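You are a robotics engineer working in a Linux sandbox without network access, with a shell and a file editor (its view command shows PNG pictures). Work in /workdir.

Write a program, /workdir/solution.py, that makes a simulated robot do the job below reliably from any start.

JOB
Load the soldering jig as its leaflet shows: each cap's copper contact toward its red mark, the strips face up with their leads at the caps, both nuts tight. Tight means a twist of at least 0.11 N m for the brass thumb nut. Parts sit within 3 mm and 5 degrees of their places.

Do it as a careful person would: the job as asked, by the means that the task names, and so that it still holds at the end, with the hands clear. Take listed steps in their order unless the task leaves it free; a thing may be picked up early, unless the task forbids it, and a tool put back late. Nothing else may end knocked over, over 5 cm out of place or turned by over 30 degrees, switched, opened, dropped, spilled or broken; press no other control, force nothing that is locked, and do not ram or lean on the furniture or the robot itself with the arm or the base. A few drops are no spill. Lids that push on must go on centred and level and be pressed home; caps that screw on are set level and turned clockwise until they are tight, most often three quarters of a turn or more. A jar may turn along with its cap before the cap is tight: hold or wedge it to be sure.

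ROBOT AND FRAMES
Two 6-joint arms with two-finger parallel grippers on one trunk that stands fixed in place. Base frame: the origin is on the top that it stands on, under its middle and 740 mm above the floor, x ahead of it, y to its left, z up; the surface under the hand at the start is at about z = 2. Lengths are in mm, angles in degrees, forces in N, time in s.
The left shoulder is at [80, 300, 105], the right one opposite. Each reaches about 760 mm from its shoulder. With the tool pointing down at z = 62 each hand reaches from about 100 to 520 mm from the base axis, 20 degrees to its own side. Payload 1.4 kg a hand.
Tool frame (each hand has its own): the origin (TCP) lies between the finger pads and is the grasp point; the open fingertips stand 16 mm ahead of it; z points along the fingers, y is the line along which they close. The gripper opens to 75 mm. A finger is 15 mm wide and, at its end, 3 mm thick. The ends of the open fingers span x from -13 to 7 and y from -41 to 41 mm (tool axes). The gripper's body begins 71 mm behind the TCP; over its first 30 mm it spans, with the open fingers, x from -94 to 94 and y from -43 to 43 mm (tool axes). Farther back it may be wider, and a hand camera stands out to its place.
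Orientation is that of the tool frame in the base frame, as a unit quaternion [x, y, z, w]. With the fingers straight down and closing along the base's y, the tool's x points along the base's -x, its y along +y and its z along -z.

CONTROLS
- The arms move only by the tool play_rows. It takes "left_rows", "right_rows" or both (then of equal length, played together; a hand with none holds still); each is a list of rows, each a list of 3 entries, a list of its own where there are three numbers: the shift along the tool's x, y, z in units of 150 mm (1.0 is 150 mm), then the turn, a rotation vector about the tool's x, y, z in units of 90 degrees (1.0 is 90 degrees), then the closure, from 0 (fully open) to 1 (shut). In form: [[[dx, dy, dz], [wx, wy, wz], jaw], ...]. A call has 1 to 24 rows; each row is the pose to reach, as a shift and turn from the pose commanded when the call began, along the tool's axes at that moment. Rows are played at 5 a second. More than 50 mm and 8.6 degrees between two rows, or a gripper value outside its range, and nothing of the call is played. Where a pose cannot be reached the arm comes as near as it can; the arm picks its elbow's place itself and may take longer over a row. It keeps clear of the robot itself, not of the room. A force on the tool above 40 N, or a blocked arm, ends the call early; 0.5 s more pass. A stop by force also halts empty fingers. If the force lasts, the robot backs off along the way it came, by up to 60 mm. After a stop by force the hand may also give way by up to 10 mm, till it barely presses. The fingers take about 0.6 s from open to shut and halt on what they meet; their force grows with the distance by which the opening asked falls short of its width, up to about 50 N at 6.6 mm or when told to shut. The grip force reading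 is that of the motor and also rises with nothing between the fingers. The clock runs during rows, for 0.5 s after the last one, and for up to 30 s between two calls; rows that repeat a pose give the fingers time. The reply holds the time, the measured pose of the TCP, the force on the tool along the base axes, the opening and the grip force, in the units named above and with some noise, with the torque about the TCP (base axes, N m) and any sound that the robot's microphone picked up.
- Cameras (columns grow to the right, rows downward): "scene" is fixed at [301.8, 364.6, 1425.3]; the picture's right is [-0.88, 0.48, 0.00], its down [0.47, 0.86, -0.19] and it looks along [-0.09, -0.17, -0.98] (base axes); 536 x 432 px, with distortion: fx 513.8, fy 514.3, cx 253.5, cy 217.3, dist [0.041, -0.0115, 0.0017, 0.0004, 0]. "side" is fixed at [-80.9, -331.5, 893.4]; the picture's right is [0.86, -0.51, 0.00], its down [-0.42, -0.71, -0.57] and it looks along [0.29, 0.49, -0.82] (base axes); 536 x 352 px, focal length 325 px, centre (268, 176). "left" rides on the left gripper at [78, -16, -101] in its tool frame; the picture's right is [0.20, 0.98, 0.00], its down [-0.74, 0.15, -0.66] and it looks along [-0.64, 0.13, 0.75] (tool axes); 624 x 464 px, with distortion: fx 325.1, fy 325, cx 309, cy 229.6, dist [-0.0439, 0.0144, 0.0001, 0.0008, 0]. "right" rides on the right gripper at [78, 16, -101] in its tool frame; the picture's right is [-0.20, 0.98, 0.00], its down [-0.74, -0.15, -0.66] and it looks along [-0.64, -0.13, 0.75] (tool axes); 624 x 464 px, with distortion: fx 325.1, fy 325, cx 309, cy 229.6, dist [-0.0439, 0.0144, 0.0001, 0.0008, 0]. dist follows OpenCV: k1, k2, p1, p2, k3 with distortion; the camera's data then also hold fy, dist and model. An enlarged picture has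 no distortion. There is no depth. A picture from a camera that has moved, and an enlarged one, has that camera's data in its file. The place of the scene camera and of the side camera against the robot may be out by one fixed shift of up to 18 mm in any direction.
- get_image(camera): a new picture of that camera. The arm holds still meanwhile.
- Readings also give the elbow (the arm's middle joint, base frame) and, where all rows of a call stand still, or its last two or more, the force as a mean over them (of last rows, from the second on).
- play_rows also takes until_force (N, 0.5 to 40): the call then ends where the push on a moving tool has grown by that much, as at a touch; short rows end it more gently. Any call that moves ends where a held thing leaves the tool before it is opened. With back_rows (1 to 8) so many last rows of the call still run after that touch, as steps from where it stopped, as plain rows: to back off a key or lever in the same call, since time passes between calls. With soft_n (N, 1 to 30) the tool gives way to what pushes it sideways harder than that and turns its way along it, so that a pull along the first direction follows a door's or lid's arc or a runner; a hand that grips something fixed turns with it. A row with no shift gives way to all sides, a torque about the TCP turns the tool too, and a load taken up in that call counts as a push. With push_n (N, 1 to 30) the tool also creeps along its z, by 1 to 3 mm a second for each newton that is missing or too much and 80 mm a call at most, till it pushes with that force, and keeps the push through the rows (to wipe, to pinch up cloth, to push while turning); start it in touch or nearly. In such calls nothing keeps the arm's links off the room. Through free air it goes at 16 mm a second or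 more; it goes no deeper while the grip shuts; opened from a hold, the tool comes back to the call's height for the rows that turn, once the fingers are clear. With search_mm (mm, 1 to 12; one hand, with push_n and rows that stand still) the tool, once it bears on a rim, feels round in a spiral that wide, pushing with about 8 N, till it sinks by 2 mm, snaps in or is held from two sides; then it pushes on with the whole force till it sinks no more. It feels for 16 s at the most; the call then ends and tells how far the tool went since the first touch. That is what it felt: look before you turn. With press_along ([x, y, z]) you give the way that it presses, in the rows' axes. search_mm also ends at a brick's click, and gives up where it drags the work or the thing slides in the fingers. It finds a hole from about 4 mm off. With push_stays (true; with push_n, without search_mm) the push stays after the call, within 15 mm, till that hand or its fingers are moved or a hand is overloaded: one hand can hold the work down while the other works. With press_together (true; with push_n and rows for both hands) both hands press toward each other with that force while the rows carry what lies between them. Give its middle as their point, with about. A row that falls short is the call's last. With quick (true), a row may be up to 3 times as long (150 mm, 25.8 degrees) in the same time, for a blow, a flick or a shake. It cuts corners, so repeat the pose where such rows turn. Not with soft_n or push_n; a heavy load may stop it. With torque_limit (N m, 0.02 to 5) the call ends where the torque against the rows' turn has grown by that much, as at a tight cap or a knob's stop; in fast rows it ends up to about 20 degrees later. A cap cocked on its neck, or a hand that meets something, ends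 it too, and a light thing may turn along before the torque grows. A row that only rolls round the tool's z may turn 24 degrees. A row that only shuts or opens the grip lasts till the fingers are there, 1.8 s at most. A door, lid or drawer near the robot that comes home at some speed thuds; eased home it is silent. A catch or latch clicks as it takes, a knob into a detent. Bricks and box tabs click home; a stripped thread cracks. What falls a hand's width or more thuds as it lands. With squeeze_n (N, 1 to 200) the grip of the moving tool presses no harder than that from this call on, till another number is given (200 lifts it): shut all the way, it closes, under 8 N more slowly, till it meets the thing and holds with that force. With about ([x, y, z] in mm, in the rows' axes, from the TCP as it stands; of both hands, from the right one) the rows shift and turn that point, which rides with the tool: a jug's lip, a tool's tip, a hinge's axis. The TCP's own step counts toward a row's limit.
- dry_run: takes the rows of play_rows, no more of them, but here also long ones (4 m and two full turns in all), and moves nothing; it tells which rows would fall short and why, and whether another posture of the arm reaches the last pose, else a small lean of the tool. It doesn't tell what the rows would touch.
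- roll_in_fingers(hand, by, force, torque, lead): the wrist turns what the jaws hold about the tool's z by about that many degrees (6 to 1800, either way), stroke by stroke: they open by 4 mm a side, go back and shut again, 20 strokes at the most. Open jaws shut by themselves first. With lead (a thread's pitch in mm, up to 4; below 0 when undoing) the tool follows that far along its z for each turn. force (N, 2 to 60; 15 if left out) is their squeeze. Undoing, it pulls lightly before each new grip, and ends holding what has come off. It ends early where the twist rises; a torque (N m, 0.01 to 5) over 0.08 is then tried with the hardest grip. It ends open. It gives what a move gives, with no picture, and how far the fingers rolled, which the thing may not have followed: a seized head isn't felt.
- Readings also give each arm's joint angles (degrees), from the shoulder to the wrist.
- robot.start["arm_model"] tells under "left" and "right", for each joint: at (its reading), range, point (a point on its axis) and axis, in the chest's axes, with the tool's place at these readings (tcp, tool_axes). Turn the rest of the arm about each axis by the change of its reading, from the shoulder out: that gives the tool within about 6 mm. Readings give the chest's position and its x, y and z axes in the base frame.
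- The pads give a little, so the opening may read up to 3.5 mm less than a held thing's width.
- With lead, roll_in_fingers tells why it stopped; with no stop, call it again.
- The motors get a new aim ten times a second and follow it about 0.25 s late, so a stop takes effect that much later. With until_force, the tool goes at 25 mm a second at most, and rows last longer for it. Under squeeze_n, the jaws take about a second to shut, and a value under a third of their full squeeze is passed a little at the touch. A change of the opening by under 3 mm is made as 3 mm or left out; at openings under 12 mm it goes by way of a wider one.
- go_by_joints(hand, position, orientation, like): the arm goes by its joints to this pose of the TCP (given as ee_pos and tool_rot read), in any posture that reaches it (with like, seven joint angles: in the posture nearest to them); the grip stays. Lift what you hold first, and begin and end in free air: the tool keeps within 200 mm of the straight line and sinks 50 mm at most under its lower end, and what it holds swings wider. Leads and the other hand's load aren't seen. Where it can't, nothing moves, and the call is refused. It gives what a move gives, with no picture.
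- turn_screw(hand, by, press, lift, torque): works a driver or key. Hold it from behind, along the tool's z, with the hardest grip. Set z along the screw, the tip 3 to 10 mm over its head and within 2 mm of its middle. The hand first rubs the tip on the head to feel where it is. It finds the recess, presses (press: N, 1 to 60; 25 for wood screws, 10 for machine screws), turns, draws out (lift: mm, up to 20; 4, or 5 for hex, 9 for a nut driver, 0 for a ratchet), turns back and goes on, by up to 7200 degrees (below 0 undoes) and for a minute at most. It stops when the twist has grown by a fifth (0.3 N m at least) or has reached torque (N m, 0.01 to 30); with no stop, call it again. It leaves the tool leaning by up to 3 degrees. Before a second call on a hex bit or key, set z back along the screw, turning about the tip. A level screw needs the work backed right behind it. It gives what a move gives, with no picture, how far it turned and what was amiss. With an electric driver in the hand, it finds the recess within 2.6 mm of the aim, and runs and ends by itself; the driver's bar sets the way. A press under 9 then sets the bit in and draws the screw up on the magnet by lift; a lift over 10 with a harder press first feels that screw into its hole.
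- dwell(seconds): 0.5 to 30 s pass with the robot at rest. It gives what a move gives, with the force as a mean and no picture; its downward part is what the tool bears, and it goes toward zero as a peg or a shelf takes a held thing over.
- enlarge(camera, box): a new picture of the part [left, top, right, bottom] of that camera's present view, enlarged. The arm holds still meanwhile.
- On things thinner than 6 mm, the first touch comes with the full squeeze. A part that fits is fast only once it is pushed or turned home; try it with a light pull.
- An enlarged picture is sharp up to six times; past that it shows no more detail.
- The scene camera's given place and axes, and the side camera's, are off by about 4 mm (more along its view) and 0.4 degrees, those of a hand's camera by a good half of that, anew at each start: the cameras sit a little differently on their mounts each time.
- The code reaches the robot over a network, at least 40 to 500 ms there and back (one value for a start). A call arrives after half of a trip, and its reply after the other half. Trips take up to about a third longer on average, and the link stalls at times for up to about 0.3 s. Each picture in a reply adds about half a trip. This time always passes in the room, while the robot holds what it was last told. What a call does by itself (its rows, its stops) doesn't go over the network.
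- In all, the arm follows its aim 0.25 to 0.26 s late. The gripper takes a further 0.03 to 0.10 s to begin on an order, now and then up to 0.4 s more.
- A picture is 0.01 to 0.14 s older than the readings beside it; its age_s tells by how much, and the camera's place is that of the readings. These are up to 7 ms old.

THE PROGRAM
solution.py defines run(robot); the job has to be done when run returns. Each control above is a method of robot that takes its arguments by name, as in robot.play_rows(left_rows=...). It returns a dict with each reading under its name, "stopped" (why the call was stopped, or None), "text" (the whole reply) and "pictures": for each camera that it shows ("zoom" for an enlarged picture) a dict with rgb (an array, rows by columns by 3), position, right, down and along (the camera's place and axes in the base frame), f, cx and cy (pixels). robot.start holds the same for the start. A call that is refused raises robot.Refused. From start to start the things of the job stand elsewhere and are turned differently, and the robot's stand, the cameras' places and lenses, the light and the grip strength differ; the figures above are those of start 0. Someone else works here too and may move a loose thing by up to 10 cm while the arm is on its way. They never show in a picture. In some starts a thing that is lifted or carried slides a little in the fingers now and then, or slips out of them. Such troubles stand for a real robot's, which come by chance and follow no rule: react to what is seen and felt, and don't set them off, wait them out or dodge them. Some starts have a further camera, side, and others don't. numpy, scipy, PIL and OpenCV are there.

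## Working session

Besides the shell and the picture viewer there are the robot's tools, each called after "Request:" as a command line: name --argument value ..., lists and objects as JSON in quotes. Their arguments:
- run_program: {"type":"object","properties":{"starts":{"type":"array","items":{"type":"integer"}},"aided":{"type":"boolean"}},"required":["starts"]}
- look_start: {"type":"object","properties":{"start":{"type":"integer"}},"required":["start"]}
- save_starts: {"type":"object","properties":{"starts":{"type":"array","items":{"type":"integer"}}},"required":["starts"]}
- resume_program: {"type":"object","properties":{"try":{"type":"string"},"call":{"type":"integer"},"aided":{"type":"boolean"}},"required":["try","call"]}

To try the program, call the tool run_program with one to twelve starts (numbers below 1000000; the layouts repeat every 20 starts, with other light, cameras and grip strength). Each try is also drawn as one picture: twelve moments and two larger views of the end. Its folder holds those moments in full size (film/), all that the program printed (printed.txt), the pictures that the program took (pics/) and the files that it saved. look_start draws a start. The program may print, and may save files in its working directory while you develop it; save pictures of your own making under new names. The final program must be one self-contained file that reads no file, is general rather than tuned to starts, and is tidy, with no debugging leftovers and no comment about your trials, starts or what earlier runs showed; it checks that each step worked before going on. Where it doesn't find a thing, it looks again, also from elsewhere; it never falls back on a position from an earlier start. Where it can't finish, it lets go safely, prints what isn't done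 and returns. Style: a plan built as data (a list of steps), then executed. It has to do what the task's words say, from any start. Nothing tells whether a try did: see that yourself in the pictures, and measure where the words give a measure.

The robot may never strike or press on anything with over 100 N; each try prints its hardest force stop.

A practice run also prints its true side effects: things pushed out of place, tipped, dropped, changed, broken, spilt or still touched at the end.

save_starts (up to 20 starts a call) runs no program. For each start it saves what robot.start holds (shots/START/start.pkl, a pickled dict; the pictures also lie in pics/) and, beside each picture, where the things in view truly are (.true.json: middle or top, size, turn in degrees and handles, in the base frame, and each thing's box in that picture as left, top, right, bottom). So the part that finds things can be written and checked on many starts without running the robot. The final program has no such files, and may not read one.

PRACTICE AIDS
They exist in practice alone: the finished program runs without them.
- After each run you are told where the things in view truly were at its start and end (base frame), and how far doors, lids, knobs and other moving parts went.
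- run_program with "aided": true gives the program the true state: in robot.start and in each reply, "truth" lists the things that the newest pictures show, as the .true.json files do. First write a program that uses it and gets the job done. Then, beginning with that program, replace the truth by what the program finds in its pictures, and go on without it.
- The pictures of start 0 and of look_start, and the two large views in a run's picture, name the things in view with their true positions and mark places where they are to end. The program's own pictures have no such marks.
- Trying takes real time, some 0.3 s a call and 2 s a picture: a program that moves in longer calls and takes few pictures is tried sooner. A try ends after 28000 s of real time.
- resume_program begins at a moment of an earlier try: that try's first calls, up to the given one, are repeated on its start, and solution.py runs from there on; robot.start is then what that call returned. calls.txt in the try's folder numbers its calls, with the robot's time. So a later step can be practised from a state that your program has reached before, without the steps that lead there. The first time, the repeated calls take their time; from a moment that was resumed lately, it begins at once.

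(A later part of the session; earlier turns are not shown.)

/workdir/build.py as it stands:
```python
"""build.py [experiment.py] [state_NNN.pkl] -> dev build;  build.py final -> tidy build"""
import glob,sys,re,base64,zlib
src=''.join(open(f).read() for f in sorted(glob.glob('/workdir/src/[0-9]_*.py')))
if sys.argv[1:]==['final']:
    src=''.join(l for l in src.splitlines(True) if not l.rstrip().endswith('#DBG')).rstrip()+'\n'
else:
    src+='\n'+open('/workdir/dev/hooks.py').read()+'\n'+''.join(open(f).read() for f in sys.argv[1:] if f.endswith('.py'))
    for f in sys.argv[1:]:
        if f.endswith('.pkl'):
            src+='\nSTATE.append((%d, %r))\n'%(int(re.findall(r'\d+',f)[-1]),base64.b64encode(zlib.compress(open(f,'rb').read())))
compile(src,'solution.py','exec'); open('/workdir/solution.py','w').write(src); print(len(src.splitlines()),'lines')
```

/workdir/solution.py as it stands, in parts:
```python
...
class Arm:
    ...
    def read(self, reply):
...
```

Request:
run_program --starts '[3,12,5]'

```text
start 3: the program ran to its end; ended at 64 s after 40 calls; force stops 0; side effects: none; picture: runs/055_start3/film.png
truly, at the start (base frame, mm): blue switch cap middle [240.0, 440.0, 8.0], turned -150.0 degrees; short led strip middle [309.0, -114.0, 27.0], turned 180.0 degrees; blue switch cap middle [278.0, 514.0, 8.0], turned 16.0 degrees; short led strip middle [309.0, -145.0, 27.0], turned 180.0 degrees; blue switch cap middle [322.0, 444.0, 8.0], turned 162.0 degrees; short led strip middle [309.0, -176.0, 27.0], turned 180.0 degrees; blue switch cap middle [503.0, 479.0, 8.0], turned -12.0 degrees; short led strip middle [309.0, -207.0, 27.0], turned 180.0 degrees; blue switch cap middle [422.0, 484.0, 8.0], turned 124.0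 degrees; short led strip middle [309.0, -238.0, 27.0], turned 180.0 degrees; keeper plate middle [367.0, 345.0, 13.0], turned -7.0 degrees; pressure bar middle [363.0, -52.0, 9.0], turned 0.0 degrees; brass thumb nut middle [434.0, -156.0, 9.0], turned 177.0 degrees; brass thumb nut middle [545.0, -273.0, 9.0], turned -76.0 degrees; scrap tray middle [315.0, -420.0, 16.0], turned -87.0 degrees; reflector middle [325.0, -580.0, 144.0], turned -90.0 degrees
truly, at the end (base frame, mm): blue switch cap middle [240.0, 440.0, 8.0], turned -150.0 degrees; short led strip middle [309.0, -114.0, 27.0], turned 180.0 degrees; blue switch cap middle [278.0, 514.0, 8.0], turned 16.0 degrees; short led strip middle [309.0, -145.0, 27.0], turned 180.0 degrees; blue switch cap middle [322.0, 444.0, 8.0], turned 162.0 degrees; short led strip middle [309.0, -176.0, 27.0], turned 180.0 degrees; blue switch cap middle [503.0, 479.0, 8.0], turned -12.0 degrees; short led strip middle [309.0, -207.0, 27.0], turned 180.0 degrees; blue switch cap middle [422.0, 484.0, 8.0], turned 124.0 degrees; short led strip middle [309.0, -238.0, 27.0], turned 180.0 degrees; keeper plate middle [367.0, 345.0, 13.0], turned -7.0 degrees; pressure bar middle [363.0, -52.0, 9.0], turned 0.0 degrees; brass thumb nut middle [434.0, -156.0, 9.0], turned 177.0 degrees; brass thumb nut middle [545.0, -273.0, 9.0], turned -76.0 degrees
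left 105 True [-1.6  -1.75  0.21]
left 90 True [-1.6  -1.75  0.2 ]
left 75 True [-1.55 -1.81  0.4 ]
right 105 True [-0.57  0.12  1.83]
right 90 True [-0.57  0.13  1.81]
right 75 True [-0.48  0.21  1.47]
True [248.6  141.83   0.  ] 0.08149745212958527
True [248.62 141.89   0.  ] 0.08023711376387603
True [248.65 141.91   0.  ] 0.08564249654116746

start 12: the program ran to its end; ended at 71 s after 40 calls; force stops 0; side effects: none; picture: runs/055_start12/film.png
truly, at the start (base frame, mm): blue switch cap middle [235.0, 391.0, 8.0], turned -125.0 degrees; short led strip middle [309.0, -164.0, 27.0], turned 180.0 degrees; blue switch cap middle [239.0, 508.0, 8.0], turned 102.0 degrees; short led strip middle [309.0, -195.0, 27.0], turned 180.0 degrees; blue switch cap middle [309.0, 429.0, 8.0], turned 175.0 degrees; short led strip middle [309.0, -226.0, 27.0], turned 180.0 degrees; blue switch cap middle [499.0, 416.0, 8.0], turned -66.0 degrees; short led strip middle [309.0, -257.0, 27.0], turned 180.0 degrees; blue switch cap middle [418.0, 413.0, 8.0], turned -127.0 degrees; short led strip middle [309.0, -288.0, 27.0], turned 180.0 degrees; keeper plate middle [357.0, 295.0, 13.0], turned 1.0 degrees; pressure bar middle [360.0, -99.0, 9.0], turned 173.0 degrees; brass thumb nut middle [473.0, -185.0, 9.0], turned 175.0 degrees; brass thumb nut middle [562.0, -183.0, 9.0], turned -6.0 degrees; scrap tray middle [315.0, -470.0, 16.0], turned -87.0 degrees; jig leaflet middle [638.0, 112.0, 135.0], turned -90.0 degrees
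truly, at the end (base frame, mm): blue switch cap middle [235.0, 391.0, 8.0], turned -125.0 degrees; short led strip middle [309.0, -164.0, 27.0], turned 180.0 degrees; blue switch cap middle [239.0, 508.0, 8.0], turned 102.0 degrees; short led strip middle [309.0, -195.0, 27.0], turned 180.0 degrees; blue switch cap middle [309.0, 429.0, 8.0], turned 175.0 degrees; short led strip middle [309.0, -226.0, 27.0], turned 180.0 degrees; blue switch cap middle [499.0, 416.0, 8.0], turned -66.0 degrees; short led strip middle [309.0, -257.0, 27.0], turned 180.0 degrees; blue switch cap middle [418.0, 413.0, 8.0], turned -127.0 degrees; short led strip middle [309.0, -288.0, 27.0], turned 180.0 degrees; keeper plate middle [357.0, 295.0, 13.0], turned 1.0 degrees; pressure bar middle [360.0, -99.0, 9.0], turned 173.0 degrees; brass thumb nut middle [473.0, -185.0, 9.0], turned 175.0 degrees; brass thumb nut middle [562.0, -183.0, 9.0], turned -6.0 degrees
left 105 True [-1.5  -0.14  0.75]
left 90 True [-1.5  -0.13  0.76]
left 75 True [-1.5  -0.12  0.78]
right 105 True [-2.26  0.35  5.87]
right 90 True [-2.26  0.35  5.88]
right 75 True [-2.24  0.33  5.82]
True [277.33  90.64   0.  ] 0.15604337469469523
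True [277.33  90.63   0.  ] 0.15882242518530917
True [277.33  90.63   0.  ] 0.1547030640810381

start 5: the program ran to its end; ended at 67 s after 40 calls; force stops 0; side effects: none; picture: runs/055_start5/film.png
truly, at the start (base frame, mm): blue switch cap middle [236.0, 286.0, 8.0], turned 116.0 degrees; short led strip middle [310.0, -264.0, 27.0], turned 180.0 degrees; blue switch cap middle [192.0, 379.0, 8.0], turned -113.0 degrees; short led strip middle [310.0, -295.0, 27.0], turned 180.0 degrees; blue switch cap middle [363.0, 301.0, 8.0], turned 178.0 degrees; short led strip middle [310.0, -326.0, 27.0], turned 180.0 degrees; blue switch cap middle [277.0, 392.0, 8.0], turned 67.0 degrees; short led strip middle [310.0, -357.0, 27.0], turned 180.0 degrees; blue switch cap middle [449.0, 329.0, 8.0], turned -77.0 degrees; short led strip middle [310.0, -388.0, 27.0], turned 180.0 degrees; keeper plate middle [365.0, 205.0, 13.0], turned 0.0 degrees; pressure bar middle [346.0, -202.0, 9.0], turned 8.0 degrees; brass thumb nut middle [498.0, -279.0, 9.0], turned 81.0 degrees; brass thumb nut middle [599.0, -342.0, 9.0], turned 120.0 degrees; scrap tray middle [315.0, -570.0, 16.0], turned -87.0 degrees; carton of jig spares middle [580.0, 580.0, 50.0], turned -87.0 degrees
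truly, at the end (base frame, mm): blue switch cap middle [236.0, 286.0, 8.0], turned 116.0 degrees; short led strip middle [310.0, -264.0, 27.0], turned 180.0 degrees; blue switch cap middle [192.0, 379.0, 8.0], turned -113.0 degrees; short led strip middle [310.0, -295.0, 27.0], turned 180.0 degrees; blue switch cap middle [363.0, 301.0, 8.0], turned 178.0 degrees; short led strip middle [310.0, -326.0, 27.0], turned 180.0 degrees; blue switch cap middle [277.0, 392.0, 8.0], turned 67.0 degrees; short led strip middle [310.0, -357.0, 27.0], turned 180.0 degrees; blue switch cap middle [449.0, 329.0, 8.0], turned -77.0 degrees; short led strip middle [310.0, -388.0, 27.0], turned 180.0 degrees; keeper plate middle [365.0, 205.0, 13.0], turned 0.0 degrees; pressure bar middle [346.0, -202.0, 9.0], turned 8.0 degrees; brass thumb nut middle [498.0, -279.0, 9.0], turned 81.0 degrees; brass thumb nut middle [599.0, -342.0, 9.0], turned 120.0 degrees
left 105 True [ 0.51 -2.7   0.98]
left 90 True [ 0.5  -2.69  0.96]
left 75 True [ 0.51 -2.7   1.  ]
right 105 True [-0.06 -0.2  -2.05]
right 90 True [-0.01 -0.49 -1.83]
right 75 True [ 0.07 -0.2  -2.45]
True [253.71   2.02   0.  ] 0.005277839584781341
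True [253.71   2.02   0.  ] 0.006210074313837563
True [253.7    2.02   0.  ] 0.0013141305591835132
```

```bash
cd /workdir && cp -r src src_old13 && sed -n 140,283p src/6_plan.py | grep -v '#DBG' && python3 build.py final && awk 'length>110{print FILENAME": "FNR": "length}' solution.py; grep -n "DBG\|note(\|checkpoint\|dev_\|truth\|open(\|pickle" solution.py; python3 -m pyflakes solution.py 2>&1 | head; cat > /tmp/w/unused.py <<'EOF'
import ast,re,collections
src=open('/workdir/solution.py').read(); t=ast.parse(src)
words=collections.Counter(re.findall(r'[A-Za-z_]\w*',src))
names=set()
for n in ast.walk(t):
    if isinstance(n,(ast.FunctionDef,ast.ClassDef)): names.add(n.name)
    elif isinstance(n,ast.Name) and isinstance(n.ctx,ast.Store): names.add(n.id)
    elif isinstance(n,ast.Attribute) and isinstance(n.ctx,ast.Store): names.add(n.attr)
    elif isinstance(n,ast.alias): names.add(n.asname or n.name)
    elif isinstance(n,ast.arg): names.add(n.arg)
print([n for n in names if words[n]<2])
for f in ast.walk(t):
    if isinstance(f,ast.FunctionDef):
        st={n.id for n in ast.walk(f) if isinstance(n,ast.Name) and isinstance(n.ctx,ast.Store)}|{a.arg for a in f.args.args}
        ld={n.id for n in ast.walk(f) if isinstance(n,ast.Name) and isinstance(n.ctx,ast.Load)}
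        if st-ld-{'_','self'}: print(f.name, st-ld-{'_','self'})
import builtins
ld={n.id for n in ast.walk(t) if isinstance(n,ast.Name) and isinstance(n.ctx,ast.Load)}
print('undefined',ld-names-set(dir(builtins))-{'trouble'})
EOF
python3 /tmp/w/unused.py
```

```text
    """The cheapest carry of a part to its seat, or the first of two by way of a resting spot.

    A part that is in the way goes onto the mat, one that leans is first laid level, and one that
    lies the wrong way up is turned over. A part that lies on the seat goes before others; a way
    that has failed costs more.
    """
    seat = None if kind.becomes else min(bench.free_seats(kind), default=0)
    goal = bench.jig @ kind.seats[seat or 0]
    on_seat = [part for part in bench.loose(kind) if kind.overlap(part.pose, goal)]
    first = in_the_way or (bench.loose(kind)[:1] if kind.becomes else on_seat)
    seat_room, spot_room = bench.room(*first), bench.room()
    spots = [bench.jig @ T for T in kind.spots if not in_the_way or T[2, 3] == MAT_TOP]
    ways = [(arm, grip) for arm in arms for grip in kind.grips]

    def blame(arm, hand):
        changes = (inv(T @ f.grip.hand) @ hand for f in failures if f.arm is arm
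                   for T in ([f.origin, f.goal] if f.seat is None else [f.origin]))
        return sum(2 + 4 * math.exp(-norm(turn_of(T)) / 25) for T in changes if norm(T[:3, 3]) < 20)

    def easiest(arm, grip, places, room, above=24, roll=np.eye(4)):
        turned = (T @ flat(yaw=turn) @ roll for T in places for turn in kind.alike)
        return min(((strain(arm, T @ grip.hand, grip.opening, room, above) + blame(arm, T @ grip.hand), T)
                    for T in turned), key=lambda pair: pair[0], default=(np.inf, goal))

    @functools.cache
    def free(i, without=None):
        return bench.is_free(kind, spots[i], without)

    @functools.cache
    def seating(arm, grip):
        if not grip.seats:
            return np.inf, goal
        if kind.catches:
            return best_handover(bench, arms, arm, kind, grip)[:2]
        if kind.becomes:
            places = [T for i, T in enumerate(spots) if free(i, first[0])]
            return easiest(arm, grip, places, seat_room, roll=kind.roll)
        cost, place = easiest(arm, grip, [goal], seat_room, max(24, kind.entry + 5))
        if kind.tip and cost < np.inf:
            cost += best_tip(arm, kind, goal, grip, seat_room)[0]
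        return cost, place

    @functools.cache
    def onward(i):
        return min((grip.cost + seating(arm, grip)[0] + easiest(arm, grip, [spots[i]], spot_room)[0]
                    for arm, grip in ways if seating(arm, grip)[0] < np.inf), default=np.inf)

    takes, best = [], Move(np.inf)
    for part in first or bench.loose(kind):
        room, direct = bench.room(part), not in_the_way and (kind.becomes or kind.lies_level(part.pose))
        for arm, grip in ways:
            if grip.cost < best.cost:
                cost, origin = easiest(arm, grip, [part.pose], room)
                cost += grip.cost
                if kind.family is STRIPS and strain(arm, origin @ grip.hand, grip.width, room, 0) == np.inf:
                    continue        # the fingers would close on what lies under the strip
                takes.append(Move(cost, part, arm, grip, origin))
                if direct and cost < best.cost and cost + seating(arm, grip)[0] < best.cost:
                    extra, place = seating(arm, grip)
                    best = Move(cost + extra, part, arm, grip, origin, place, seat)
    for take in sorted(takes, key=lambda move: move.cost):
        for i, spot in enumerate(spots):
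            if (take.cost + DETOUR_COST < best.cost and norm((spot - take.origin)[:2, 3]) > 10
                    and free(i, take.part)):
                cost, place = easiest(take.arm, take.grip, [spot], spot_room)
                cost += take.cost + DETOUR_COST
                if cost < best.cost and cost + onward(i) < best.cost:
                    best = replace(take, cost=cost + onward(i), goal=place)
    return best if best.part else None


def best_turn(bench, arms, cap, seen):
    """The arm and grip that most easily turn a cap from how it is seen to how it belongs."""
    def cost(arm, grip):
        return grip.cost + sum(strain(arm, T @ grip.hand, grip.opening, room) for T in (seen, cap.pose))

    room = bench.room(cap)
    arm, grip = min(itertools.product(arms, CAP_TURNING_GRIPS), key=lambda way: cost(*way))
    if cost(arm, grip) == np.inf:
        raise Trouble("neither hand can turn the cap back")
    return arm, grip


def screw_pose(nut, yaw):
    return hand_pose(nut.pose[:3, 3] + 4.5 * UP, yaw)


def best_stroke(bench, arms, nut):
    """The arm that turns a nut most easily, and the clockwise run of yaws that it goes through."""
    room, yaws = bench.room(nut), -7. * np.arange(74)
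    costs = [[strain(arm, screw_pose(nut, yaw), SCREW_OPENING, room) for yaw in yaws] for arm in arms]
    for count in (22, 14, 7):
        runs = np.lib.stride_tricks.sliding_window_view(costs, count, axis=1).sum(2)
        if runs.min() < np.inf:
            arm, first = np.unravel_index(runs.argmin(), runs.shape)
            return arms[arm], yaws[first:first + count]
    raise Trouble("neither hand can turn the nut")


def hand_at_rest(side, azimuth, radius, height, yaw=0):
    return hand_pose(apply(flat(*shoulder(side)[:2], 0, azimuth), (radius, 0, height)), azimuth + yaw)


def crossings(side, start, goal, heights):
    """Poses to pass between two places: directly, drawn in, or by way of one near the shoulder."""
    def ends(height):
        return [raised(T, max(0, height - T[2, 3])) for T in (start, goal)]

    def drawn_in(T, radius):
        outward = T[:2, 3] - shoulder(side)[:2]
        return flat(*unit(outward) * min(0, radius - norm(outward))) @ T

    yield from map(ends, heights)
    for radius, (first, last) in itertools.product((330, 240), map(ends, heights)):
        yield [first, drawn_in(first, radius), drawn_in(last, radius), last]
    for height, azimuth, radius, yaw in itertools.product(
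            heights[-2:], range(-60, 61, 20), (200, 300), range(-90, 91, 45)):
        first, last = ends(height)
        yield [first, hand_at_rest(side, azimuth, radius, height, yaw), last]


def route_to(arm, goal, room, opening, load=None, heights=(45, 65, 85, 110, 140)):
    """Joint readings that lead up, across and down to a pose, as low and direct as is clear."""
    def within_limits(T):
        return np.clip(arm.calibration.joints(arm.within_reach(T)), JOINT_LOW + 1, JOINT_HIGH - 1)

    def gaps(route, load):
        return (room.gap(arm_cloud(arm, joints, opening, load)) for a, b in zip(route, route[1:])
                for joints in np.linspace(a, b, int(abs(b - a).max() / 4) + 2))

    best = least = min(1, room.gap(arm_cloud(arm, arm.joints, opening)) - 1)
    choice, end = None, within_limits(goal)
    for poses in crossings(arm.side, arm.hand, goal, heights):
        route = [within_limits(T) for T in poses]
        if all(gap > best for gap in gaps(route, load)) and min(gaps([route[-1], end], None)) > least:
            best, choice = min(gaps(route, load)), [*route, end]
        if best > 14:
            break
    if choice is None:
        raise NoWay(f"the {arm.side} arm has no clear way")
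    return choice


2263 lines
python3.13: No module named pyflakes
[]
undefined set()
```

Request:
run_program --starts '[120,121,122,123,124,125,126,127,128,129,130,131]'

```text
start 120: the program ran to its end; ended at 1862 s after 915 calls; force stops 0; side effects: none; picture: runs/056_start120/film.png
truly, at the start (base frame, mm): blue switch cap middle [200.0, 445.0, 8.0], turned -156.0 degrees; short led strip middle [259.0, -114.0, 27.0], turned 180.0 degrees; blue switch cap middle [201.0, 519.0, 8.0], turned 29.0 degrees; short led strip middle [259.0, -145.0, 27.0], turned 180.0 degrees; blue switch cap middle [279.0, 451.0, 8.0], turned 150.0 degrees; short led strip middle [259.0, -176.0, 27.0], turned 180.0 degrees; blue switch cap middle [296.0, 547.0, 8.0], turned 127.0 degrees; short led strip middle [259.0, -207.0, 27.0], turned 180.0 degrees; blue switch cap middle [503.0, 451.0, 8.0], turned 47.0 degrees; short led strip middle [259.0, -238.0, 27.0], turned 180.0 degrees; keeper plate middle [350.0, 346.0, 13.0], turned -3.0 degrees; pressure bar middle [158.0, -35.0, 9.0], turned -88.0 degrees; brass thumb nut middle [367.0, -42.0, 9.0], turned -167.0 degrees; brass thumb nut middle [430.0, -183.0, 9.0], turned 161.0 degrees; scrap tray middle [265.0, -420.0, 16.0], turned -87.0 degrees; jig leaflet middle [546.0, 74.0, 135.0], turned -86.0 degrees
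truly, at the end (base frame, mm): blue switch cap middle [205.0, 88.0, 20.0], turned 179.0 degrees; short led strip middle [297.0, 244.0, 28.0], turned 180.0 degrees; blue switch cap middle [205.0, 36.0, 20.0], turned 180.0 degrees; short led strip middle [296.0, 192.0, 28.0], turned 180.0 degrees; blue switch cap middle [205.0, 140.0, 20.0], turned 180.0 degrees; short led strip middle [297.0, 140.0, 28.0], turned -180.0 degrees; blue switch cap middle [205.0, 192.0, 20.0], turned -180.0 degrees; short led strip middle [297.0, 88.0, 28.0], turned 180.0 degrees; blue switch cap middle [205.0, 244.0, 20.0], turned -180.0 degrees; short led strip middle [297.0, 36.0, 28.0], turned -180.0 degrees; keeper plate middle [198.0, 139.0, 28.0], turned -90.0 degrees; pressure bar middle [259.0, 139.0, 34.0], turned -90.0 degrees; brass thumb nut middle [259.0, 275.0, 47.0], turned 42.0 degrees; brass thumb nut middle [259.0, 5.0, 47.0], turned -64.0 degrees
Done: find the parts and calibrate
Done: set the caps in their pockets
Done: lay the keeper plate on its pins
Done: lay the strips in their slots
Done: see that the caps still face their marks
Done: lay the pressure bar on its studs
Done: put the nuts on the studs
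Done: run the left nut down close to the bar
Done: run the right nut down onto the bar
Done: run the left nut down and tighten it
Done: tighten the right nut
Done: try the left nut again
Done: draw the hands back and check the loaded jig

start 121: the program ran to its end; ended at 1901 s after 996 calls; force stops 0; side effects: none; picture: runs/056_start121/film.png
truly, at the start (base frame, mm): blue switch cap middle [248.0, 337.0, 8.0], turned -152.0 degrees; short led strip middle [309.0, -264.0, 27.0], turned 180.0 degrees; blue switch cap middle [262.0, 408.0, 8.0], turned 165.0 degrees; short led strip middle [309.0, -295.0, 27.0], turned 180.0 degrees; blue switch cap middle [325.0, 324.0, 8.0], turned 164.0 degrees; short led strip middle [309.0, -326.0, 27.0], turned 180.0 degrees; blue switch cap middle [394.0, 413.0, 8.0], turned 33.0 degrees; short led strip middle [309.0, -357.0, 27.0], turned 180.0 degrees; blue switch cap middle [429.0, 287.0, 8.0], turned -92.0 degrees; short led strip middle [309.0, -388.0, 27.0], turned 180.0 degrees; keeper plate middle [365.0, 205.0, 13.0], turned 0.0 degrees; pressure bar middle [374.0, -186.0, 9.0], turned 0.0 degrees; brass thumb nut middle [451.0, -259.0, 9.0], turned -111.0 degrees; brass thumb nut middle [535.0, -280.0, 9.0], turned -147.0 degrees; scrap tray middle [315.0, -570.0, 16.0], turned -87.0 degrees; carton of jig spares middle [580.0, 580.0, 50.0], turned -87.0 degrees
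truly, at the end (base frame, mm): blue switch cap middle [255.0, -10.0, 20.0], turned 180.0 degrees; short led strip middle [347.0, 42.0, 28.0], turned -180.0 degrees; blue switch cap middle [255.0, 94.0, 20.0], turned -180.0 degrees; short led strip middle [347.0, -114.0, 28.0], turned 180.0 degrees; blue switch cap middle [255.0, -62.0, 20.0], turned -180.0 degrees; short led strip middle [346.0, 94.0, 28.0], turned -180.0 degrees; blue switch cap middle [255.0, 42.0, 20.0], turned 179.0 degrees; short led strip middle [347.0, -62.0, 28.0], turned -180.0 degrees; blue switch cap middle [255.0, -114.0, 20.0], turned 180.0 degrees; short led strip middle [347.0, -10.0, 28.0], turned -180.0 degrees; keeper plate middle [248.0, -10.0, 28.0], turned -90.0 degrees; pressure bar middle [310.0, -10.0, 34.0], turned 90.0 degrees; brass thumb nut middle [309.0, 125.0, 47.0], turned -87.0 degrees; brass thumb nut middle [309.0, -145.0, 47.0], turned -14.0 degrees
Done: find the parts and calibrate
Done: set the caps in their pockets
Done: lay the keeper plate on its pins
Done: lay the strips in their slots
Done: see that the caps still face their marks
Done: lay the pressure bar on its studs
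Done: put the nuts on the studs
Done: run the left nut down close to the bar
Done: run the right nut down onto the bar
Done: run the left nut down and tighten it
Done: tighten the right nut
Done: try the left nut again
Done: draw the hands back and check the loaded jig

start 122: the program ran to its end; ended at 1919 s after 1031 calls; force stops 0; side effects: none; picture: runs/056_start122/film.png
truly, at the start (base frame, mm): blue switch cap middle [198.0, 478.0, 8.0], turned -90.0 degrees; short led strip middle [309.0, -64.0, 27.0], turned 180.0 degrees; blue switch cap middle [193.0, 611.0, 8.0], turned -39.0 degrees; short led strip middle [309.0, -95.0, 27.0], turned 180.0 degrees; blue switch cap middle [393.0, 508.0, 8.0], turned -172.0 degrees; short led strip middle [309.0, -126.0, 27.0], turned 180.0 degrees; blue switch cap middle [271.0, 588.0, 8.0], turned 13.0 degrees; short led strip middle [309.0, -157.0, 27.0], turned 180.0 degrees; blue switch cap middle [561.0, 498.0, 8.0], turned -151.0 degrees; short led strip middle [309.0, -188.0, 27.0], turned 180.0 degrees; keeper plate middle [384.0, 418.0, 13.0], turned 0.0 degrees; pressure bar middle [291.0, -233.0, 9.0], turned -1.0 degrees; brass thumb nut middle [470.0, -136.0, 9.0], turned 91.0 degrees; brass thumb nut middle [553.0, -162.0, 9.0], turned -32.0 degrees; scrap tray middle [315.0, -370.0, 16.0], turned -87.0 degrees; lens bezel middle [325.0, -530.0, 142.0], turned -90.0 degrees
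truly, at the end (base frame, mm): blue switch cap middle [255.0, 190.0, 20.0], turned 180.0 degrees; short led strip middle [346.0, 294.0, 28.0], turned -180.0 degrees; blue switch cap middle [255.0, 242.0, 20.0], turned -179.0 degrees; short led strip middle [349.0, 241.0, 29.0], turned 180.0 degrees; blue switch cap middle [255.0, 86.0, 20.0], turned 180.0 degrees; short led strip middle [346.0, 190.0, 28.0], turned 180.0 degrees; blue switch cap middle [255.0, 138.0, 20.0], turned -180.0 degrees; short led strip middle [346.0, 86.0, 28.0], turned 180.0 degrees; blue switch cap middle [255.0, 294.0, 20.0], turned -180.0 degrees; short led strip middle [346.0, 138.0, 28.0], turned 180.0 degrees; keeper plate middle [248.0, 190.0, 28.0], turned -90.0 degrees; pressure bar middle [309.0, 190.0, 34.0], turned -90.0 degrees; brass thumb nut middle [309.0, 325.0, 48.0], turned -27.0 degrees; brass thumb nut middle [309.0, 55.0, 47.0], turned 116.0 degrees
Done: find the parts and calibrate
Trying again: the cap is not where it was
Done: set the caps in their pockets
Done: lay the keeper plate on its pins
Done: lay the strips in their slots
Done: see that the caps still face their marks
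Done: lay the pressure bar on its studs
Done: put the nuts on the studs
Done: run the left nut down close to the bar
Done: run the right nut down onto the bar
Done: run the left nut down and tighten it
Done: tighten the right nut
Done: try the left nut again
Stopped: a strip is not seen in its place. Not done: draw the hands back and check the loaded jig

start 123: the program ran to its end; ended at 1804 s after 946 calls; force stops 0; side effects: none; picture: runs/056_start123/film.png
truly, at the start (base frame, mm): blue switch cap middle [240.0, 440.0, 8.0], turned -150.0 degrees; short led strip middle [309.0, -114.0, 27.0], turned 180.0 degrees; blue switch cap middle [278.0, 514.0, 8.0], turned 16.0 degrees; short led strip middle [309.0, -145.0, 27.0], turned 180.0 degrees; blue switch cap middle [322.0, 444.0, 8.0], turned 162.0 degrees; short led strip middle [309.0, -176.0, 27.0], turned 180.0 degrees; blue switch cap middle [503.0, 479.0, 8.0], turned -12.0 degrees; short led strip middle [309.0, -207.0, 27.0], turned 180.0 degrees; blue switch cap middle [422.0, 484.0, 8.0], turned 124.0 degrees; short led strip middle [309.0, -238.0, 27.0], turned 180.0 degrees; keeper plate middle [367.0, 345.0, 13.0], turned -7.0 degrees; pressure bar middle [363.0, -52.0, 9.0], turned 0.0 degrees; brass thumb nut middle [434.0, -156.0, 9.0], turned 177.0 degrees; brass thumb nut middle [545.0, -273.0, 9.0], turned -76.0 degrees; scrap tray middle [315.0, -420.0, 16.0], turned -87.0 degrees; reflector middle [325.0, -580.0, 144.0], turned -90.0 degrees
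truly, at the end (base frame, mm): blue switch cap middle [255.0, 88.0, 20.0], turned -180.0 degrees; short led strip middle [346.0, 244.0, 28.0], turned 180.0 degrees; blue switch cap middle [255.0, 36.0, 20.0], turned 180.0 degrees; short led strip middle [346.0, 192.0, 28.0], turned -180.0 degrees; blue switch cap middle [255.0, 140.0, 20.0], turned 179.0 degrees; short led strip middle [347.0, 88.0, 28.0], turned 180.0 degrees; blue switch cap middle [255.0, 244.0, 20.0], turned 180.0 degrees; short led strip middle [347.0, 36.0, 28.0], turned -180.0 degrees; blue switch cap middle [255.0, 192.0, 20.0], turned -180.0 degrees; short led strip middle [346.0, 140.0, 28.0], turned 180.0 degrees; keeper plate middle [249.0, 140.0, 28.0], turned -90.0 degrees; pressure bar middle [310.0, 140.0, 34.0], turned -90.0 degrees; brass thumb nut middle [309.0, 275.0, 47.0], turned -24.0 degrees; brass thumb nut middle [309.0, 5.0, 47.0], turned 58.0 degrees
Done: find the parts and calibrate
Done: set the caps in their pockets
Done: lay the keeper plate on its pins
Done: lay the strips in their slots
Done: see that the caps still face their marks
Done: lay the pressure bar on its studs
Done: put the nuts on the studs
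Done: run the left nut down close to the bar
Done: run the right nut down onto the bar
Done: run the left nut down and tighten it
Done: tighten the right nut
Done: try the left nut again
Done: draw the hands back and check the loaded jig

start 124: the program ran to its end; ended at 1866 s after 943 calls; force stops 0; side effects: none; picture: runs/056_start124/film.png
truly, at the start (base frame, mm): blue switch cap middle [198.0, 437.0, 8.0], turned -154.0 degrees; short led strip middle [259.0, -114.0, 27.0], turned 180.0 degrees; blue switch cap middle [145.0, 517.0, 8.0], turned 65.0 degrees; short led strip middle [259.0, -145.0, 27.0], turned 180.0 degrees; blue switch cap middle [274.0, 424.0, 8.0], turned 169.0 degrees; short led strip middle [259.0, -176.0, 27.0], turned 180.0 degrees; blue switch cap middle [247.0, 519.0, 8.0], turned -129.0 degrees; short led strip middle [259.0, -207.0, 27.0], turned 180.0 degrees; blue switch cap middle [369.0, 440.0, 8.0], turned 121.0 degrees; short led strip middle [259.0, -238.0, 27.0], turned 180.0 degrees; keeper plate middle [315.0, 355.0, 13.0], turned 0.0 degrees; pressure bar middle [311.0, -39.0, 9.0], turned -1.0 degrees; brass thumb nut middle [382.0, -164.0, 9.0], turned 109.0 degrees; brass thumb nut middle [446.0, -117.0, 9.0], turned -19.0 degrees; scrap tray middle [265.0, -420.0, 16.0], turned -87.0 degrees; jig leaflet middle [584.0, 140.0, 135.0], turned -90.0 degrees
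truly, at the end (base frame, mm): blue switch cap middle [205.0, 36.0, 20.0], turned 180.0 degrees; short led strip middle [296.0, 244.0, 28.0], turned 180.0 degrees; blue switch cap middle [205.0, 140.0, 20.0], turned 180.0 degrees; short led strip middle [296.0, 192.0, 28.0], turned -180.0 degrees; blue switch cap middle [205.0, 192.0, 20.0], turned 180.0 degrees; short led strip middle [297.0, 140.0, 28.0], turned 180.0 degrees; blue switch cap middle [205.0, 88.0, 20.0], turned 180.0 degrees; short led strip middle [296.0, 88.0, 28.0], turned 180.0 degrees; blue switch cap middle [205.0, 244.0, 20.0], turned -180.0 degrees; short led strip middle [297.0, 36.0, 28.0], turned 180.0 degrees; keeper plate middle [199.0, 140.0, 28.0], turned -90.0 degrees; pressure bar middle [260.0, 139.0, 34.0], turned -90.0 degrees; brass thumb nut middle [259.0, 275.0, 47.0], turned -64.0 degrees; brass thumb nut middle [259.0, 5.0, 47.0], turned 101.0 degrees
Done: find the parts and calibrate
Trying again: the cap is not where it was
Done: set the caps in their pockets
Done: lay the keeper plate on its pins
Done: lay the strips in their slots
Done: see that the caps still face their marks
Done: lay the pressure bar on its studs
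Done: put the nuts on the studs
Done: run the left nut down close to the bar
Done: run the right nut down onto the bar
Done: run the left nut down and tighten it
Done: tighten the right nut
Done: try the left nut again
Done: draw the hands back and check the loaded jig

start 125: the program ran to its end; ended at 1845 s after 983 calls; force stops 0; side effects: none; picture: runs/056_start125/film.png
truly, at the start (base frame, mm): blue switch cap middle [236.0, 286.0, 8.0], turned 116.0 degrees; short led strip middle [310.0, -264.0, 27.0], turned 180.0 degrees; short led strip middle [310.0, -295.0, 27.0], turned 180.0 degrees; blue switch cap middle [363.0, 301.0, 8.0], turned 178.0 degrees; short led strip middle [310.0, -326.0, 27.0], turned 180.0 degrees; blue switch cap middle [277.0, 392.0, 8.0], turned 67.0 degrees; short led strip middle [310.0, -357.0, 27.0], turned 180.0 degrees; blue switch cap middle [449.0, 329.0, 8.0], turned -77.0 degrees; short led strip middle [310.0, -388.0, 27.0], turned 180.0 degrees; keeper plate middle [365.0, 205.0, 13.0], turned 0.0 degrees; pressure bar middle [346.0, -202.0, 9.0], turned 8.0 degrees; brass thumb nut middle [498.0, -279.0, 9.0], turned 81.0 degrees; brass thumb nut middle [599.0, -342.0, 9.0], turned 120.0 degrees; scrap tray middle [315.0, -570.0, 16.0], turned -87.0 degrees; carton of jig spares middle [580.0, 580.0, 50.0], turned -87.0 degrees; jig leaflet middle [634.0, -10.0, 135.0], turned -90.0 degrees
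truly, at the end (base frame, mm): blue switch cap middle [255.0, 42.0, 20.0], turned 180.0 degrees; short led strip middle [346.0, 94.0, 28.0], turned -180.0 degrees; blue switch cap middle [255.0, -10.0, 20.0], turned -180.0 degrees; short led strip middle [347.0, -62.0, 28.0], turned 180.0 degrees; blue switch cap middle [255.0, -114.0, 20.0], turned -180.0 degrees; short led strip middle [347.0, 42.0, 28.0], turned -180.0 degrees; blue switch cap middle [255.0, 94.0, 20.0], turned 180.0 degrees; short led strip middle [347.0, -10.0, 28.0], turned -180.0 degrees; blue switch cap middle [255.0, -62.0, 20.0], turned 179.0 degrees; short led strip middle [347.0, -114.0, 28.0], turned 180.0 degrees; keeper plate middle [248.0, -11.0, 28.0], turned -90.0 degrees; pressure bar middle [310.0, -10.0, 34.0], turned 90.0 degrees; brass thumb nut middle [309.0, 125.0, 47.0], turned 86.0 degrees; brass thumb nut middle [309.0, -145.0, 47.0], turned 66.0 degrees
Done: find the parts and calibrate
Trying again: the left arm stopped: stopped in row 10 (left hand): the held thing left the tool; the commanded pose is now the measured one
Done: set the caps in their pockets
Done: lay the keeper plate on its pins
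Done: lay the strips in their slots
Done: see that the caps still face their marks
Done: lay the pressure bar on its studs
Done: put the nuts on the studs
Done: run the left nut down close to the bar
Done: run the right nut down onto the bar
Done: run the left nut down and tighten it
Done: tighten the right nut
Done: try the left nut again
Done: draw the hands back and check the loaded jig

start 126: the program ran to its end; ended at 2073 s after 904 calls; force stops 0; side effects: none; picture: runs/056_start126/film.png
truly, at the start (base frame, mm): blue switch cap middle [195.0, 521.0, 8.0], turned -130.0 degrees; short led strip middle [309.0, -64.0, 27.0], turned 180.0 degrees; blue switch cap middle [270.0, 558.0, 8.0], turned 145.0 degrees; short led strip middle [309.0, -95.0, 27.0], turned 180.0 degrees; blue switch cap middle [357.0, 487.0, 8.0], turned 169.0 degrees; short led strip middle [309.0, -126.0, 27.0], turned 180.0 degrees; blue switch cap middle [452.0, 609.0, 8.0], turned -10.0 degrees; short led strip middle [309.0, -157.0, 27.0], turned 180.0 degrees; blue switch cap middle [443.0, 489.0, 8.0], turned -13.0 degrees; short led strip middle [309.0, -188.0, 27.0], turned 180.0 degrees; keeper plate middle [365.0, 405.0, 13.0], turned 0.0 degrees; pressure bar middle [232.0, 7.0, 9.0], turned -4.0 degrees; brass thumb nut middle [437.0, -34.0, 9.0], turned -17.0 degrees; brass thumb nut middle [451.0, -180.0, 9.0], turned -50.0 degrees; scrap tray middle [315.0, -370.0, 16.0], turned -87.0 degrees; lens bezel middle [325.0, -530.0, 142.0], turned -90.0 degrees
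truly, at the end (base frame, mm): blue switch cap middle [255.0, 86.0, 20.0], turned 180.0 degrees; short led strip middle [347.0, 294.0, 28.0], turned 180.0 degrees; blue switch cap middle [255.0, 242.0, 20.0], turned -180.0 degrees; short led strip middle [346.0, 242.0, 28.0], turned 180.0 degrees; blue switch cap middle [255.0, 190.0, 20.0], turned -180.0 degrees; short led strip middle [346.0, 190.0, 28.0], turned 180.0 degrees; blue switch cap middle [255.0, 294.0, 20.0], turned 179.0 degrees; short led strip middle [347.0, 86.0, 28.0], turned 180.0 degrees; blue switch cap middle [255.0, 138.0, 20.0], turned 180.0 degrees; short led strip middle [346.0, 138.0, 28.0], turned 180.0 degrees; keeper plate middle [248.0, 190.0, 28.0], turned -90.0 degrees; pressure bar middle [310.0, 190.0, 34.0], turned 90.0 degrees; brass thumb nut middle [309.0, 325.0, 47.0], turned 0.0 degrees; brass thumb nut middle [309.0, 55.0, 47.0], turned -167.0 degrees
Done: find the parts and calibrate
Done: set the caps in their pockets
Done: lay the keeper plate on its pins
Done: lay the strips in their slots
Done: see that the caps still face their marks
Done: lay the pressure bar on its studs
Done: put the nuts on the studs
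Done: run the left nut down close to the bar
Done: run the right nut down onto the bar
Done: run the left nut down and tighten it
Done: tighten the right nut
Done: try the left nut again
Done: draw the hands back and check the loaded jig

start 127: the program ran to its end; ended at 2374 s after 1096 calls; force stops 0; side effects: none; picture: runs/056_start127/film.png
truly, at the start (base frame, mm): blue switch cap middle [251.0, 300.0, 8.0], turned -176.0 degrees; short led strip middle [309.0, -264.0, 27.0], turned 180.0 degrees; blue switch cap middle [202.0, 372.0, 8.0], turned -77.0 degrees; short led strip middle [309.0, -295.0, 27.0], turned 180.0 degrees; blue switch cap middle [317.0, 316.0, 8.0], turned 180.0 degrees; short led strip middle [309.0, -326.0, 27.0], turned 180.0 degrees; blue switch cap middle [324.0, 400.0, 8.0], turned -89.0 degrees; short led strip middle [309.0, -357.0, 27.0], turned 180.0 degrees; blue switch cap middle [396.0, 316.0, 8.0], turned -40.0 degrees; short led strip middle [309.0, -388.0, 27.0], turned 180.0 degrees; keeper plate middle [359.0, 202.0, 13.0], turned 1.0 degrees; pressure bar middle [361.0, -186.0, 9.0], turned -2.0 degrees; brass thumb nut middle [560.0, -246.0, 9.0], turned 58.0 degrees; brass thumb nut middle [576.0, -361.0, 9.0], turned -82.0 degrees; scrap tray middle [315.0, -570.0, 16.0], turned -87.0 degrees; carton of jig spares middle [580.0, 580.0, 50.0], turned -87.0 degrees
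truly, at the end (base frame, mm): blue switch cap middle [255.0, -10.0, 20.0], turned 180.0 degrees; short led strip middle [347.0, 42.0, 28.0], turned -180.0 degrees; blue switch cap middle [255.0, 94.0, 20.0], turned 180.0 degrees; short led strip middle [346.0, -10.0, 28.0], turned -180.0 degrees; blue switch cap middle [255.0, -62.0, 20.0], turned 180.0 degrees; short led strip middle [347.0, 94.0, 28.0], turned 180.0 degrees; blue switch cap middle [255.0, 42.0, 20.0], turned 180.0 degrees; short led strip middle [346.0, -62.0, 28.0], turned -180.0 degrees; blue switch cap middle [255.0, -114.0, 20.0], turned -180.0 degrees; short led strip middle [347.0, -114.0, 28.0], turned 180.0 degrees; keeper plate middle [248.0, -10.0, 28.0], turned -90.0 degrees; pressure bar middle [310.0, -10.0, 34.0], turned 90.0 degrees; brass thumb nut middle [309.0, 125.0, 47.0], turned -139.0 degrees; brass thumb nut middle [309.0, -145.0, 47.0], turned 37.0 degrees
Done: find the parts and calibrate
Done: set the caps in their pockets
Trying again: the left arm stopped: stopped in row 4 (left hand): the held thing left the tool; the commanded pose is now the measured one
Trying again: the keeper plate is not where it was
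Done: lay the keeper plate on its pins
Done: lay the strips in their slots
Done: see that the caps still face their marks
Done: lay the pressure bar on its studs
Done: put the nuts on the studs
Done: run the left nut down close to the bar
Done: run the right nut down onto the bar
Done: run the left nut down and tighten it
Done: tighten the right nut
Done: try the left nut again
Done: draw the hands back and check the loaded jig

start 128: the program ran to its end; ended at 1839 s after 971 calls; force stops 0; side effects: none; picture: runs/056_start128/film.png
truly, at the start (base frame, mm): blue switch cap middle [190.0, 440.0, 8.0], turned -150.0 degrees; short led strip middle [259.0, -114.0, 27.0], turned 180.0 degrees; blue switch cap middle [236.0, 514.0, 8.0], turned 150.0 degrees; short led strip middle [259.0, -145.0, 27.0], turned 180.0 degrees; blue switch cap middle [270.0, 438.0, 8.0], turned 170.0 degrees; short led strip middle [259.0, -176.0, 27.0], turned 180.0 degrees; blue switch cap middle [371.0, 442.0, 8.0], turned -75.0 degrees; short led strip middle [259.0, -207.0, 27.0], turned 180.0 degrees; blue switch cap middle [526.0, 436.0, 8.0], turned -106.0 degrees; short led strip middle [259.0, -238.0, 27.0], turned 180.0 degrees; keeper plate middle [310.0, 353.0, 13.0], turned -3.0 degrees; pressure bar middle [315.0, -58.0, 9.0], turned 0.0 degrees; brass thumb nut middle [409.0, -123.0, 9.0], turned -120.0 degrees; brass thumb nut middle [591.0, -219.0, 9.0], turned 164.0 degrees; scrap tray middle [265.0, -420.0, 16.0], turned -87.0 degrees; jig leaflet middle [579.0, 128.0, 135.0], turned -89.0 degrees
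truly, at the end (base frame, mm): blue switch cap middle [205.0, 36.0, 20.0], turned 180.0 degrees; short led strip middle [296.0, 244.0, 28.0], turned -180.0 degrees; blue switch cap middle [205.0, 140.0, 20.0], turned 180.0 degrees; short led strip middle [296.0, 192.0, 28.0], turned -180.0 degrees; blue switch cap middle [205.0, 192.0, 20.0], turned 180.0 degrees; short led strip middle [296.0, 140.0, 28.0], turned -180.0 degrees; blue switch cap middle [205.0, 88.0, 20.0], turned -180.0 degrees; short led strip middle [297.0, 36.0, 28.0], turned -180.0 degrees; blue switch cap middle [205.0, 244.0, 20.0], turned 180.0 degrees; short led strip middle [297.0, 88.0, 28.0], turned -180.0 degrees; keeper plate middle [198.0, 140.0, 28.0], turned -90.0 degrees; pressure bar middle [260.0, 140.0, 34.0], turned -90.0 degrees; brass thumb nut middle [259.0, 275.0, 47.0], turned -28.0 degrees; brass thumb nut middle [259.0, 5.0, 47.0], turned -88.0 degrees
Done: find the parts and calibrate
Done: set the caps in their pockets
Done: lay the keeper plate on its pins
Done: lay the strips in their slots
Done: see that the caps still face their marks
Done: lay the pressure bar on its studs
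Done: put the nuts on the studs
Done: run the left nut down close to the bar
Done: run the right nut down onto the bar
Done: run the left nut down and tighten it
Done: tighten the right nut
Done: try the left nut again
Done: draw the hands back and check the loaded jig

start 129: the program ran to its end; ended at 1896 s after 952 calls; force stops 0; side effects: none; picture: runs/056_start129/film.png
truly, at the start (base frame, mm): blue switch cap middle [252.0, 458.0, 8.0], turned -154.0 degrees; short led strip middle [309.0, -114.0, 27.0], turned 180.0 degrees; blue switch cap middle [306.0, 535.0, 8.0], turned -119.0 degrees; short led strip middle [309.0, -145.0, 27.0], turned 180.0 degrees; blue switch cap middle [349.0, 467.0, 8.0], turned 172.0 degrees; short led strip middle [309.0, -176.0, 27.0], turned 180.0 degrees; blue switch cap middle [480.0, 519.0, 8.0], turned 94.0 degrees; short led strip middle [309.0, -207.0, 27.0], turned 180.0 degrees; blue switch cap middle [453.0, 439.0, 8.0], turned -71.0 degrees; short led strip middle [309.0, -238.0, 27.0], turned 180.0 degrees; keeper plate middle [366.0, 356.0, 13.0], turned 4.0 degrees; pressure bar middle [371.0, -40.0, 9.0], turned 6.0 degrees; brass thumb nut middle [436.0, -201.0, 9.0], turned -8.0 degrees; brass thumb nut middle [497.0, -239.0, 9.0], turned 16.0 degrees; scrap tray middle [315.0, -420.0, 16.0], turned -87.0 degrees; reflector middle [325.0, -580.0, 144.0], turned -90.0 degrees
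truly, at the end (base frame, mm): blue switch cap middle [255.0, 36.0, 20.0], turned 180.0 degrees; short led strip middle [346.0, 244.0, 28.0], turned 180.0 degrees; blue switch cap middle [255.0, 88.0, 20.0], turned 180.0 degrees; short led strip middle [346.0, 192.0, 28.0], turned -180.0 degrees; blue switch cap middle [255.0, 140.0, 20.0], turned -180.0 degrees; short led strip middle [347.0, 140.0, 28.0], turned -180.0 degrees; blue switch cap middle [255.0, 244.0, 20.0], turned 179.0 degrees; short led strip middle [347.0, 36.0, 28.0], turned -180.0 degrees; blue switch cap middle [255.0, 192.0, 20.0], turned 180.0 degrees; short led strip middle [347.0, 88.0, 28.0], turned -180.0 degrees; keeper plate middle [248.0, 141.0, 28.0], turned -90.0 degrees; pressure bar middle [310.0, 140.0, 34.0], turned -90.0 degrees; brass thumb nut middle [309.0, 5.0, 47.0], turned 16.0 degrees; brass thumb nut middle [309.0, 275.0, 47.0], turned -60.0 degrees
Done: find the parts and calibrate
Done: set the caps in their pockets
Done: lay the keeper plate on its pins
Done: lay the strips in their slots
Done: see that the caps still face their marks
Done: lay the pressure bar on its studs
Done: put the nuts on the studs
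Done: run the left nut down close to the bar
Done: run the right nut down onto the bar
Done: run the left nut down and tighten it
Done: tighten the right nut
Done: try the left nut again
Done: draw the hands back and check the loaded jig

start 130: the program ran to its end; ended at 2171 s after 994 calls; force stops 0; side effects: none; picture: runs/056_start130/film.png
truly, at the start (base frame, mm): blue switch cap middle [240.0, 390.0, 8.0], turned -150.0 degrees; short led strip middle [309.0, -164.0, 27.0], turned 180.0 degrees; blue switch cap middle [238.0, 503.0, 8.0], turned 99.0 degrees; short led strip middle [309.0, -195.0, 27.0], turned 180.0 degrees; blue switch cap middle [305.0, 385.0, 8.0], turned 179.0 degrees; short led strip middle [309.0, -226.0, 27.0], turned 180.0 degrees; blue switch cap middle [324.0, 451.0, 8.0], turned -124.0 degrees; short led strip middle [309.0, -257.0, 27.0], turned 180.0 degrees; blue switch cap middle [512.0, 395.0, 8.0], turned -62.0 degrees; short led strip middle [309.0, -288.0, 27.0], turned 180.0 degrees; keeper plate middle [371.0, 300.0, 13.0], turned 1.0 degrees; pressure bar middle [470.0, 59.0, 9.0], turned 88.0 degrees; brass thumb nut middle [456.0, -178.0, 9.0], turned -73.0 degrees; brass thumb nut middle [522.0, -197.0, 9.0], turned -69.0 degrees; scrap tray middle [315.0, -470.0, 16.0], turned -87.0 degrees; jig leaflet middle [634.0, 90.0, 135.0], turned -90.0 degrees
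truly, at the end (base frame, mm): blue switch cap middle [255.0, 38.0, 20.0], turned 179.0 degrees; short led strip middle [346.0, 142.0, 28.0], turned 180.0 degrees; blue switch cap middle [255.0, 194.0, 20.0], turned -180.0 degrees; short led strip middle [347.0, 38.0, 28.0], turned -180.0 degrees; blue switch cap middle [255.0, -14.0, 20.0], turned 180.0 degrees; short led strip middle [347.0, 194.0, 28.0], turned 180.0 degrees; blue switch cap middle [255.0, 90.0, 20.0], turned 180.0 degrees; short led strip middle [347.0, -14.0, 28.0], turned -180.0 degrees; blue switch cap middle [255.0, 142.0, 20.0], turned -180.0 degrees; short led strip middle [347.0, 90.0, 28.0], turned -180.0 degrees; keeper plate middle [248.0, 90.0, 28.0], turned -90.0 degrees; pressure bar middle [310.0, 90.0, 34.0], turned -90.0 degrees; brass thumb nut middle [309.0, 225.0, 47.0], turned 8.0 degrees; brass thumb nut middle [309.0, -45.0, 47.0], turned 70.0 degrees
Done: find the parts and calibrate
Done: set the caps in their pockets
Done: lay the keeper plate on its pins
Done: lay the strips in their slots
Done: see that the caps still face their marks
Trying again: the fingers met something beside the pressure bar
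Done: lay the pressure bar on its studs
Done: put the nuts on the studs
Done: run the left nut down close to the bar
Done: run the right nut down onto the bar
Done: run the left nut down and tighten it
Done: tighten the right nut
Done: try the left nut again
Done: draw the hands back and check the loaded jig

start 131: the program ran to its end; ended at 2286 s after 1095 calls; force stops 0; side effects: none; picture: runs/056_start131/film.png
truly, at the start (base frame, mm): blue switch cap middle [256.0, 280.0, 8.0], turned 42.0 degrees; short led strip middle [309.0, -264.0, 27.0], turned 180.0 degrees; blue switch cap middle [257.0, 356.0, 8.0], turned 108.0 degrees; short led strip middle [309.0, -295.0, 27.0], turned 180.0 degrees; blue switch cap middle [333.0, 295.0, 8.0], turned 29.0 degrees; short led strip middle [309.0, -326.0, 27.0], turned 180.0 degrees; blue switch cap middle [327.0, 386.0, 8.0], turned 67.0 degrees; short led strip middle [309.0, -357.0, 27.0], turned 180.0 degrees; blue switch cap middle [563.0, 265.0, 8.0], turned -157.0 degrees; short led strip middle [309.0, -388.0, 27.0], turned 180.0 degrees; keeper plate middle [362.0, 194.0, 13.0], turned -4.0 degrees; pressure bar middle [363.0, -199.0, 9.0], turned 0.0 degrees; brass thumb nut middle [447.0, -288.0, 9.0], turned 63.0 degrees; brass thumb nut middle [498.0, -352.0, 9.0], turned 111.0 degrees; scrap tray middle [315.0, -570.0, 16.0], turned -87.0 degrees; jig leaflet middle [633.0, -72.0, 135.0], turned -90.0 degrees
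truly, at the end (base frame, mm): blue switch cap middle [255.0, 42.0, 20.0], turned 179.0 degrees; short led strip middle [347.0, 42.0, 28.0], turned -180.0 degrees; blue switch cap middle [255.0, -62.0, 20.0], turned -180.0 degrees; short led strip middle [347.0, -10.0, 28.0], turned -180.0 degrees; blue switch cap middle [255.0, -114.0, 20.0], turned -180.0 degrees; short led strip middle [346.0, 94.0, 28.0], turned 180.0 degrees; blue switch cap middle [255.0, 94.0, 20.0], turned -180.0 degrees; short led strip middle [346.0, -62.0, 28.0], turned -180.0 degrees; blue switch cap middle [255.0, -10.0, 20.0], turned 180.0 degrees; short led strip middle [347.0, -114.0, 28.0], turned -180.0 degrees; keeper plate middle [248.0, -11.0, 28.0], turned -90.0 degrees; pressure bar middle [310.0, -10.0, 34.0], turned 90.0 degrees; brass thumb nut middle [309.0, -145.0, 47.0], turned -138.0 degrees; brass thumb nut middle [309.0, 125.0, 47.0], turned 76.0 degrees
Done: find the parts and calibrate
Done: set the caps in their pockets
Done: lay the keeper plate on its pins
Done: lay the strips in their slots
Done: see that the caps still face their marks
Done: lay the pressure bar on its studs
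Trying again: the right arm stopped: stopped in row 6 (right hand): the held thing left the tool; the commanded pose is now the measured one
Done: put the nuts on the studs
Done: run the left nut down close to the bar
Done: run the right nut down onto the bar
Done: run the left nut down and tighten it
Done: tighten the right nut
Done: try the left nut again
Done: draw the hands back and check the loaded jig
```

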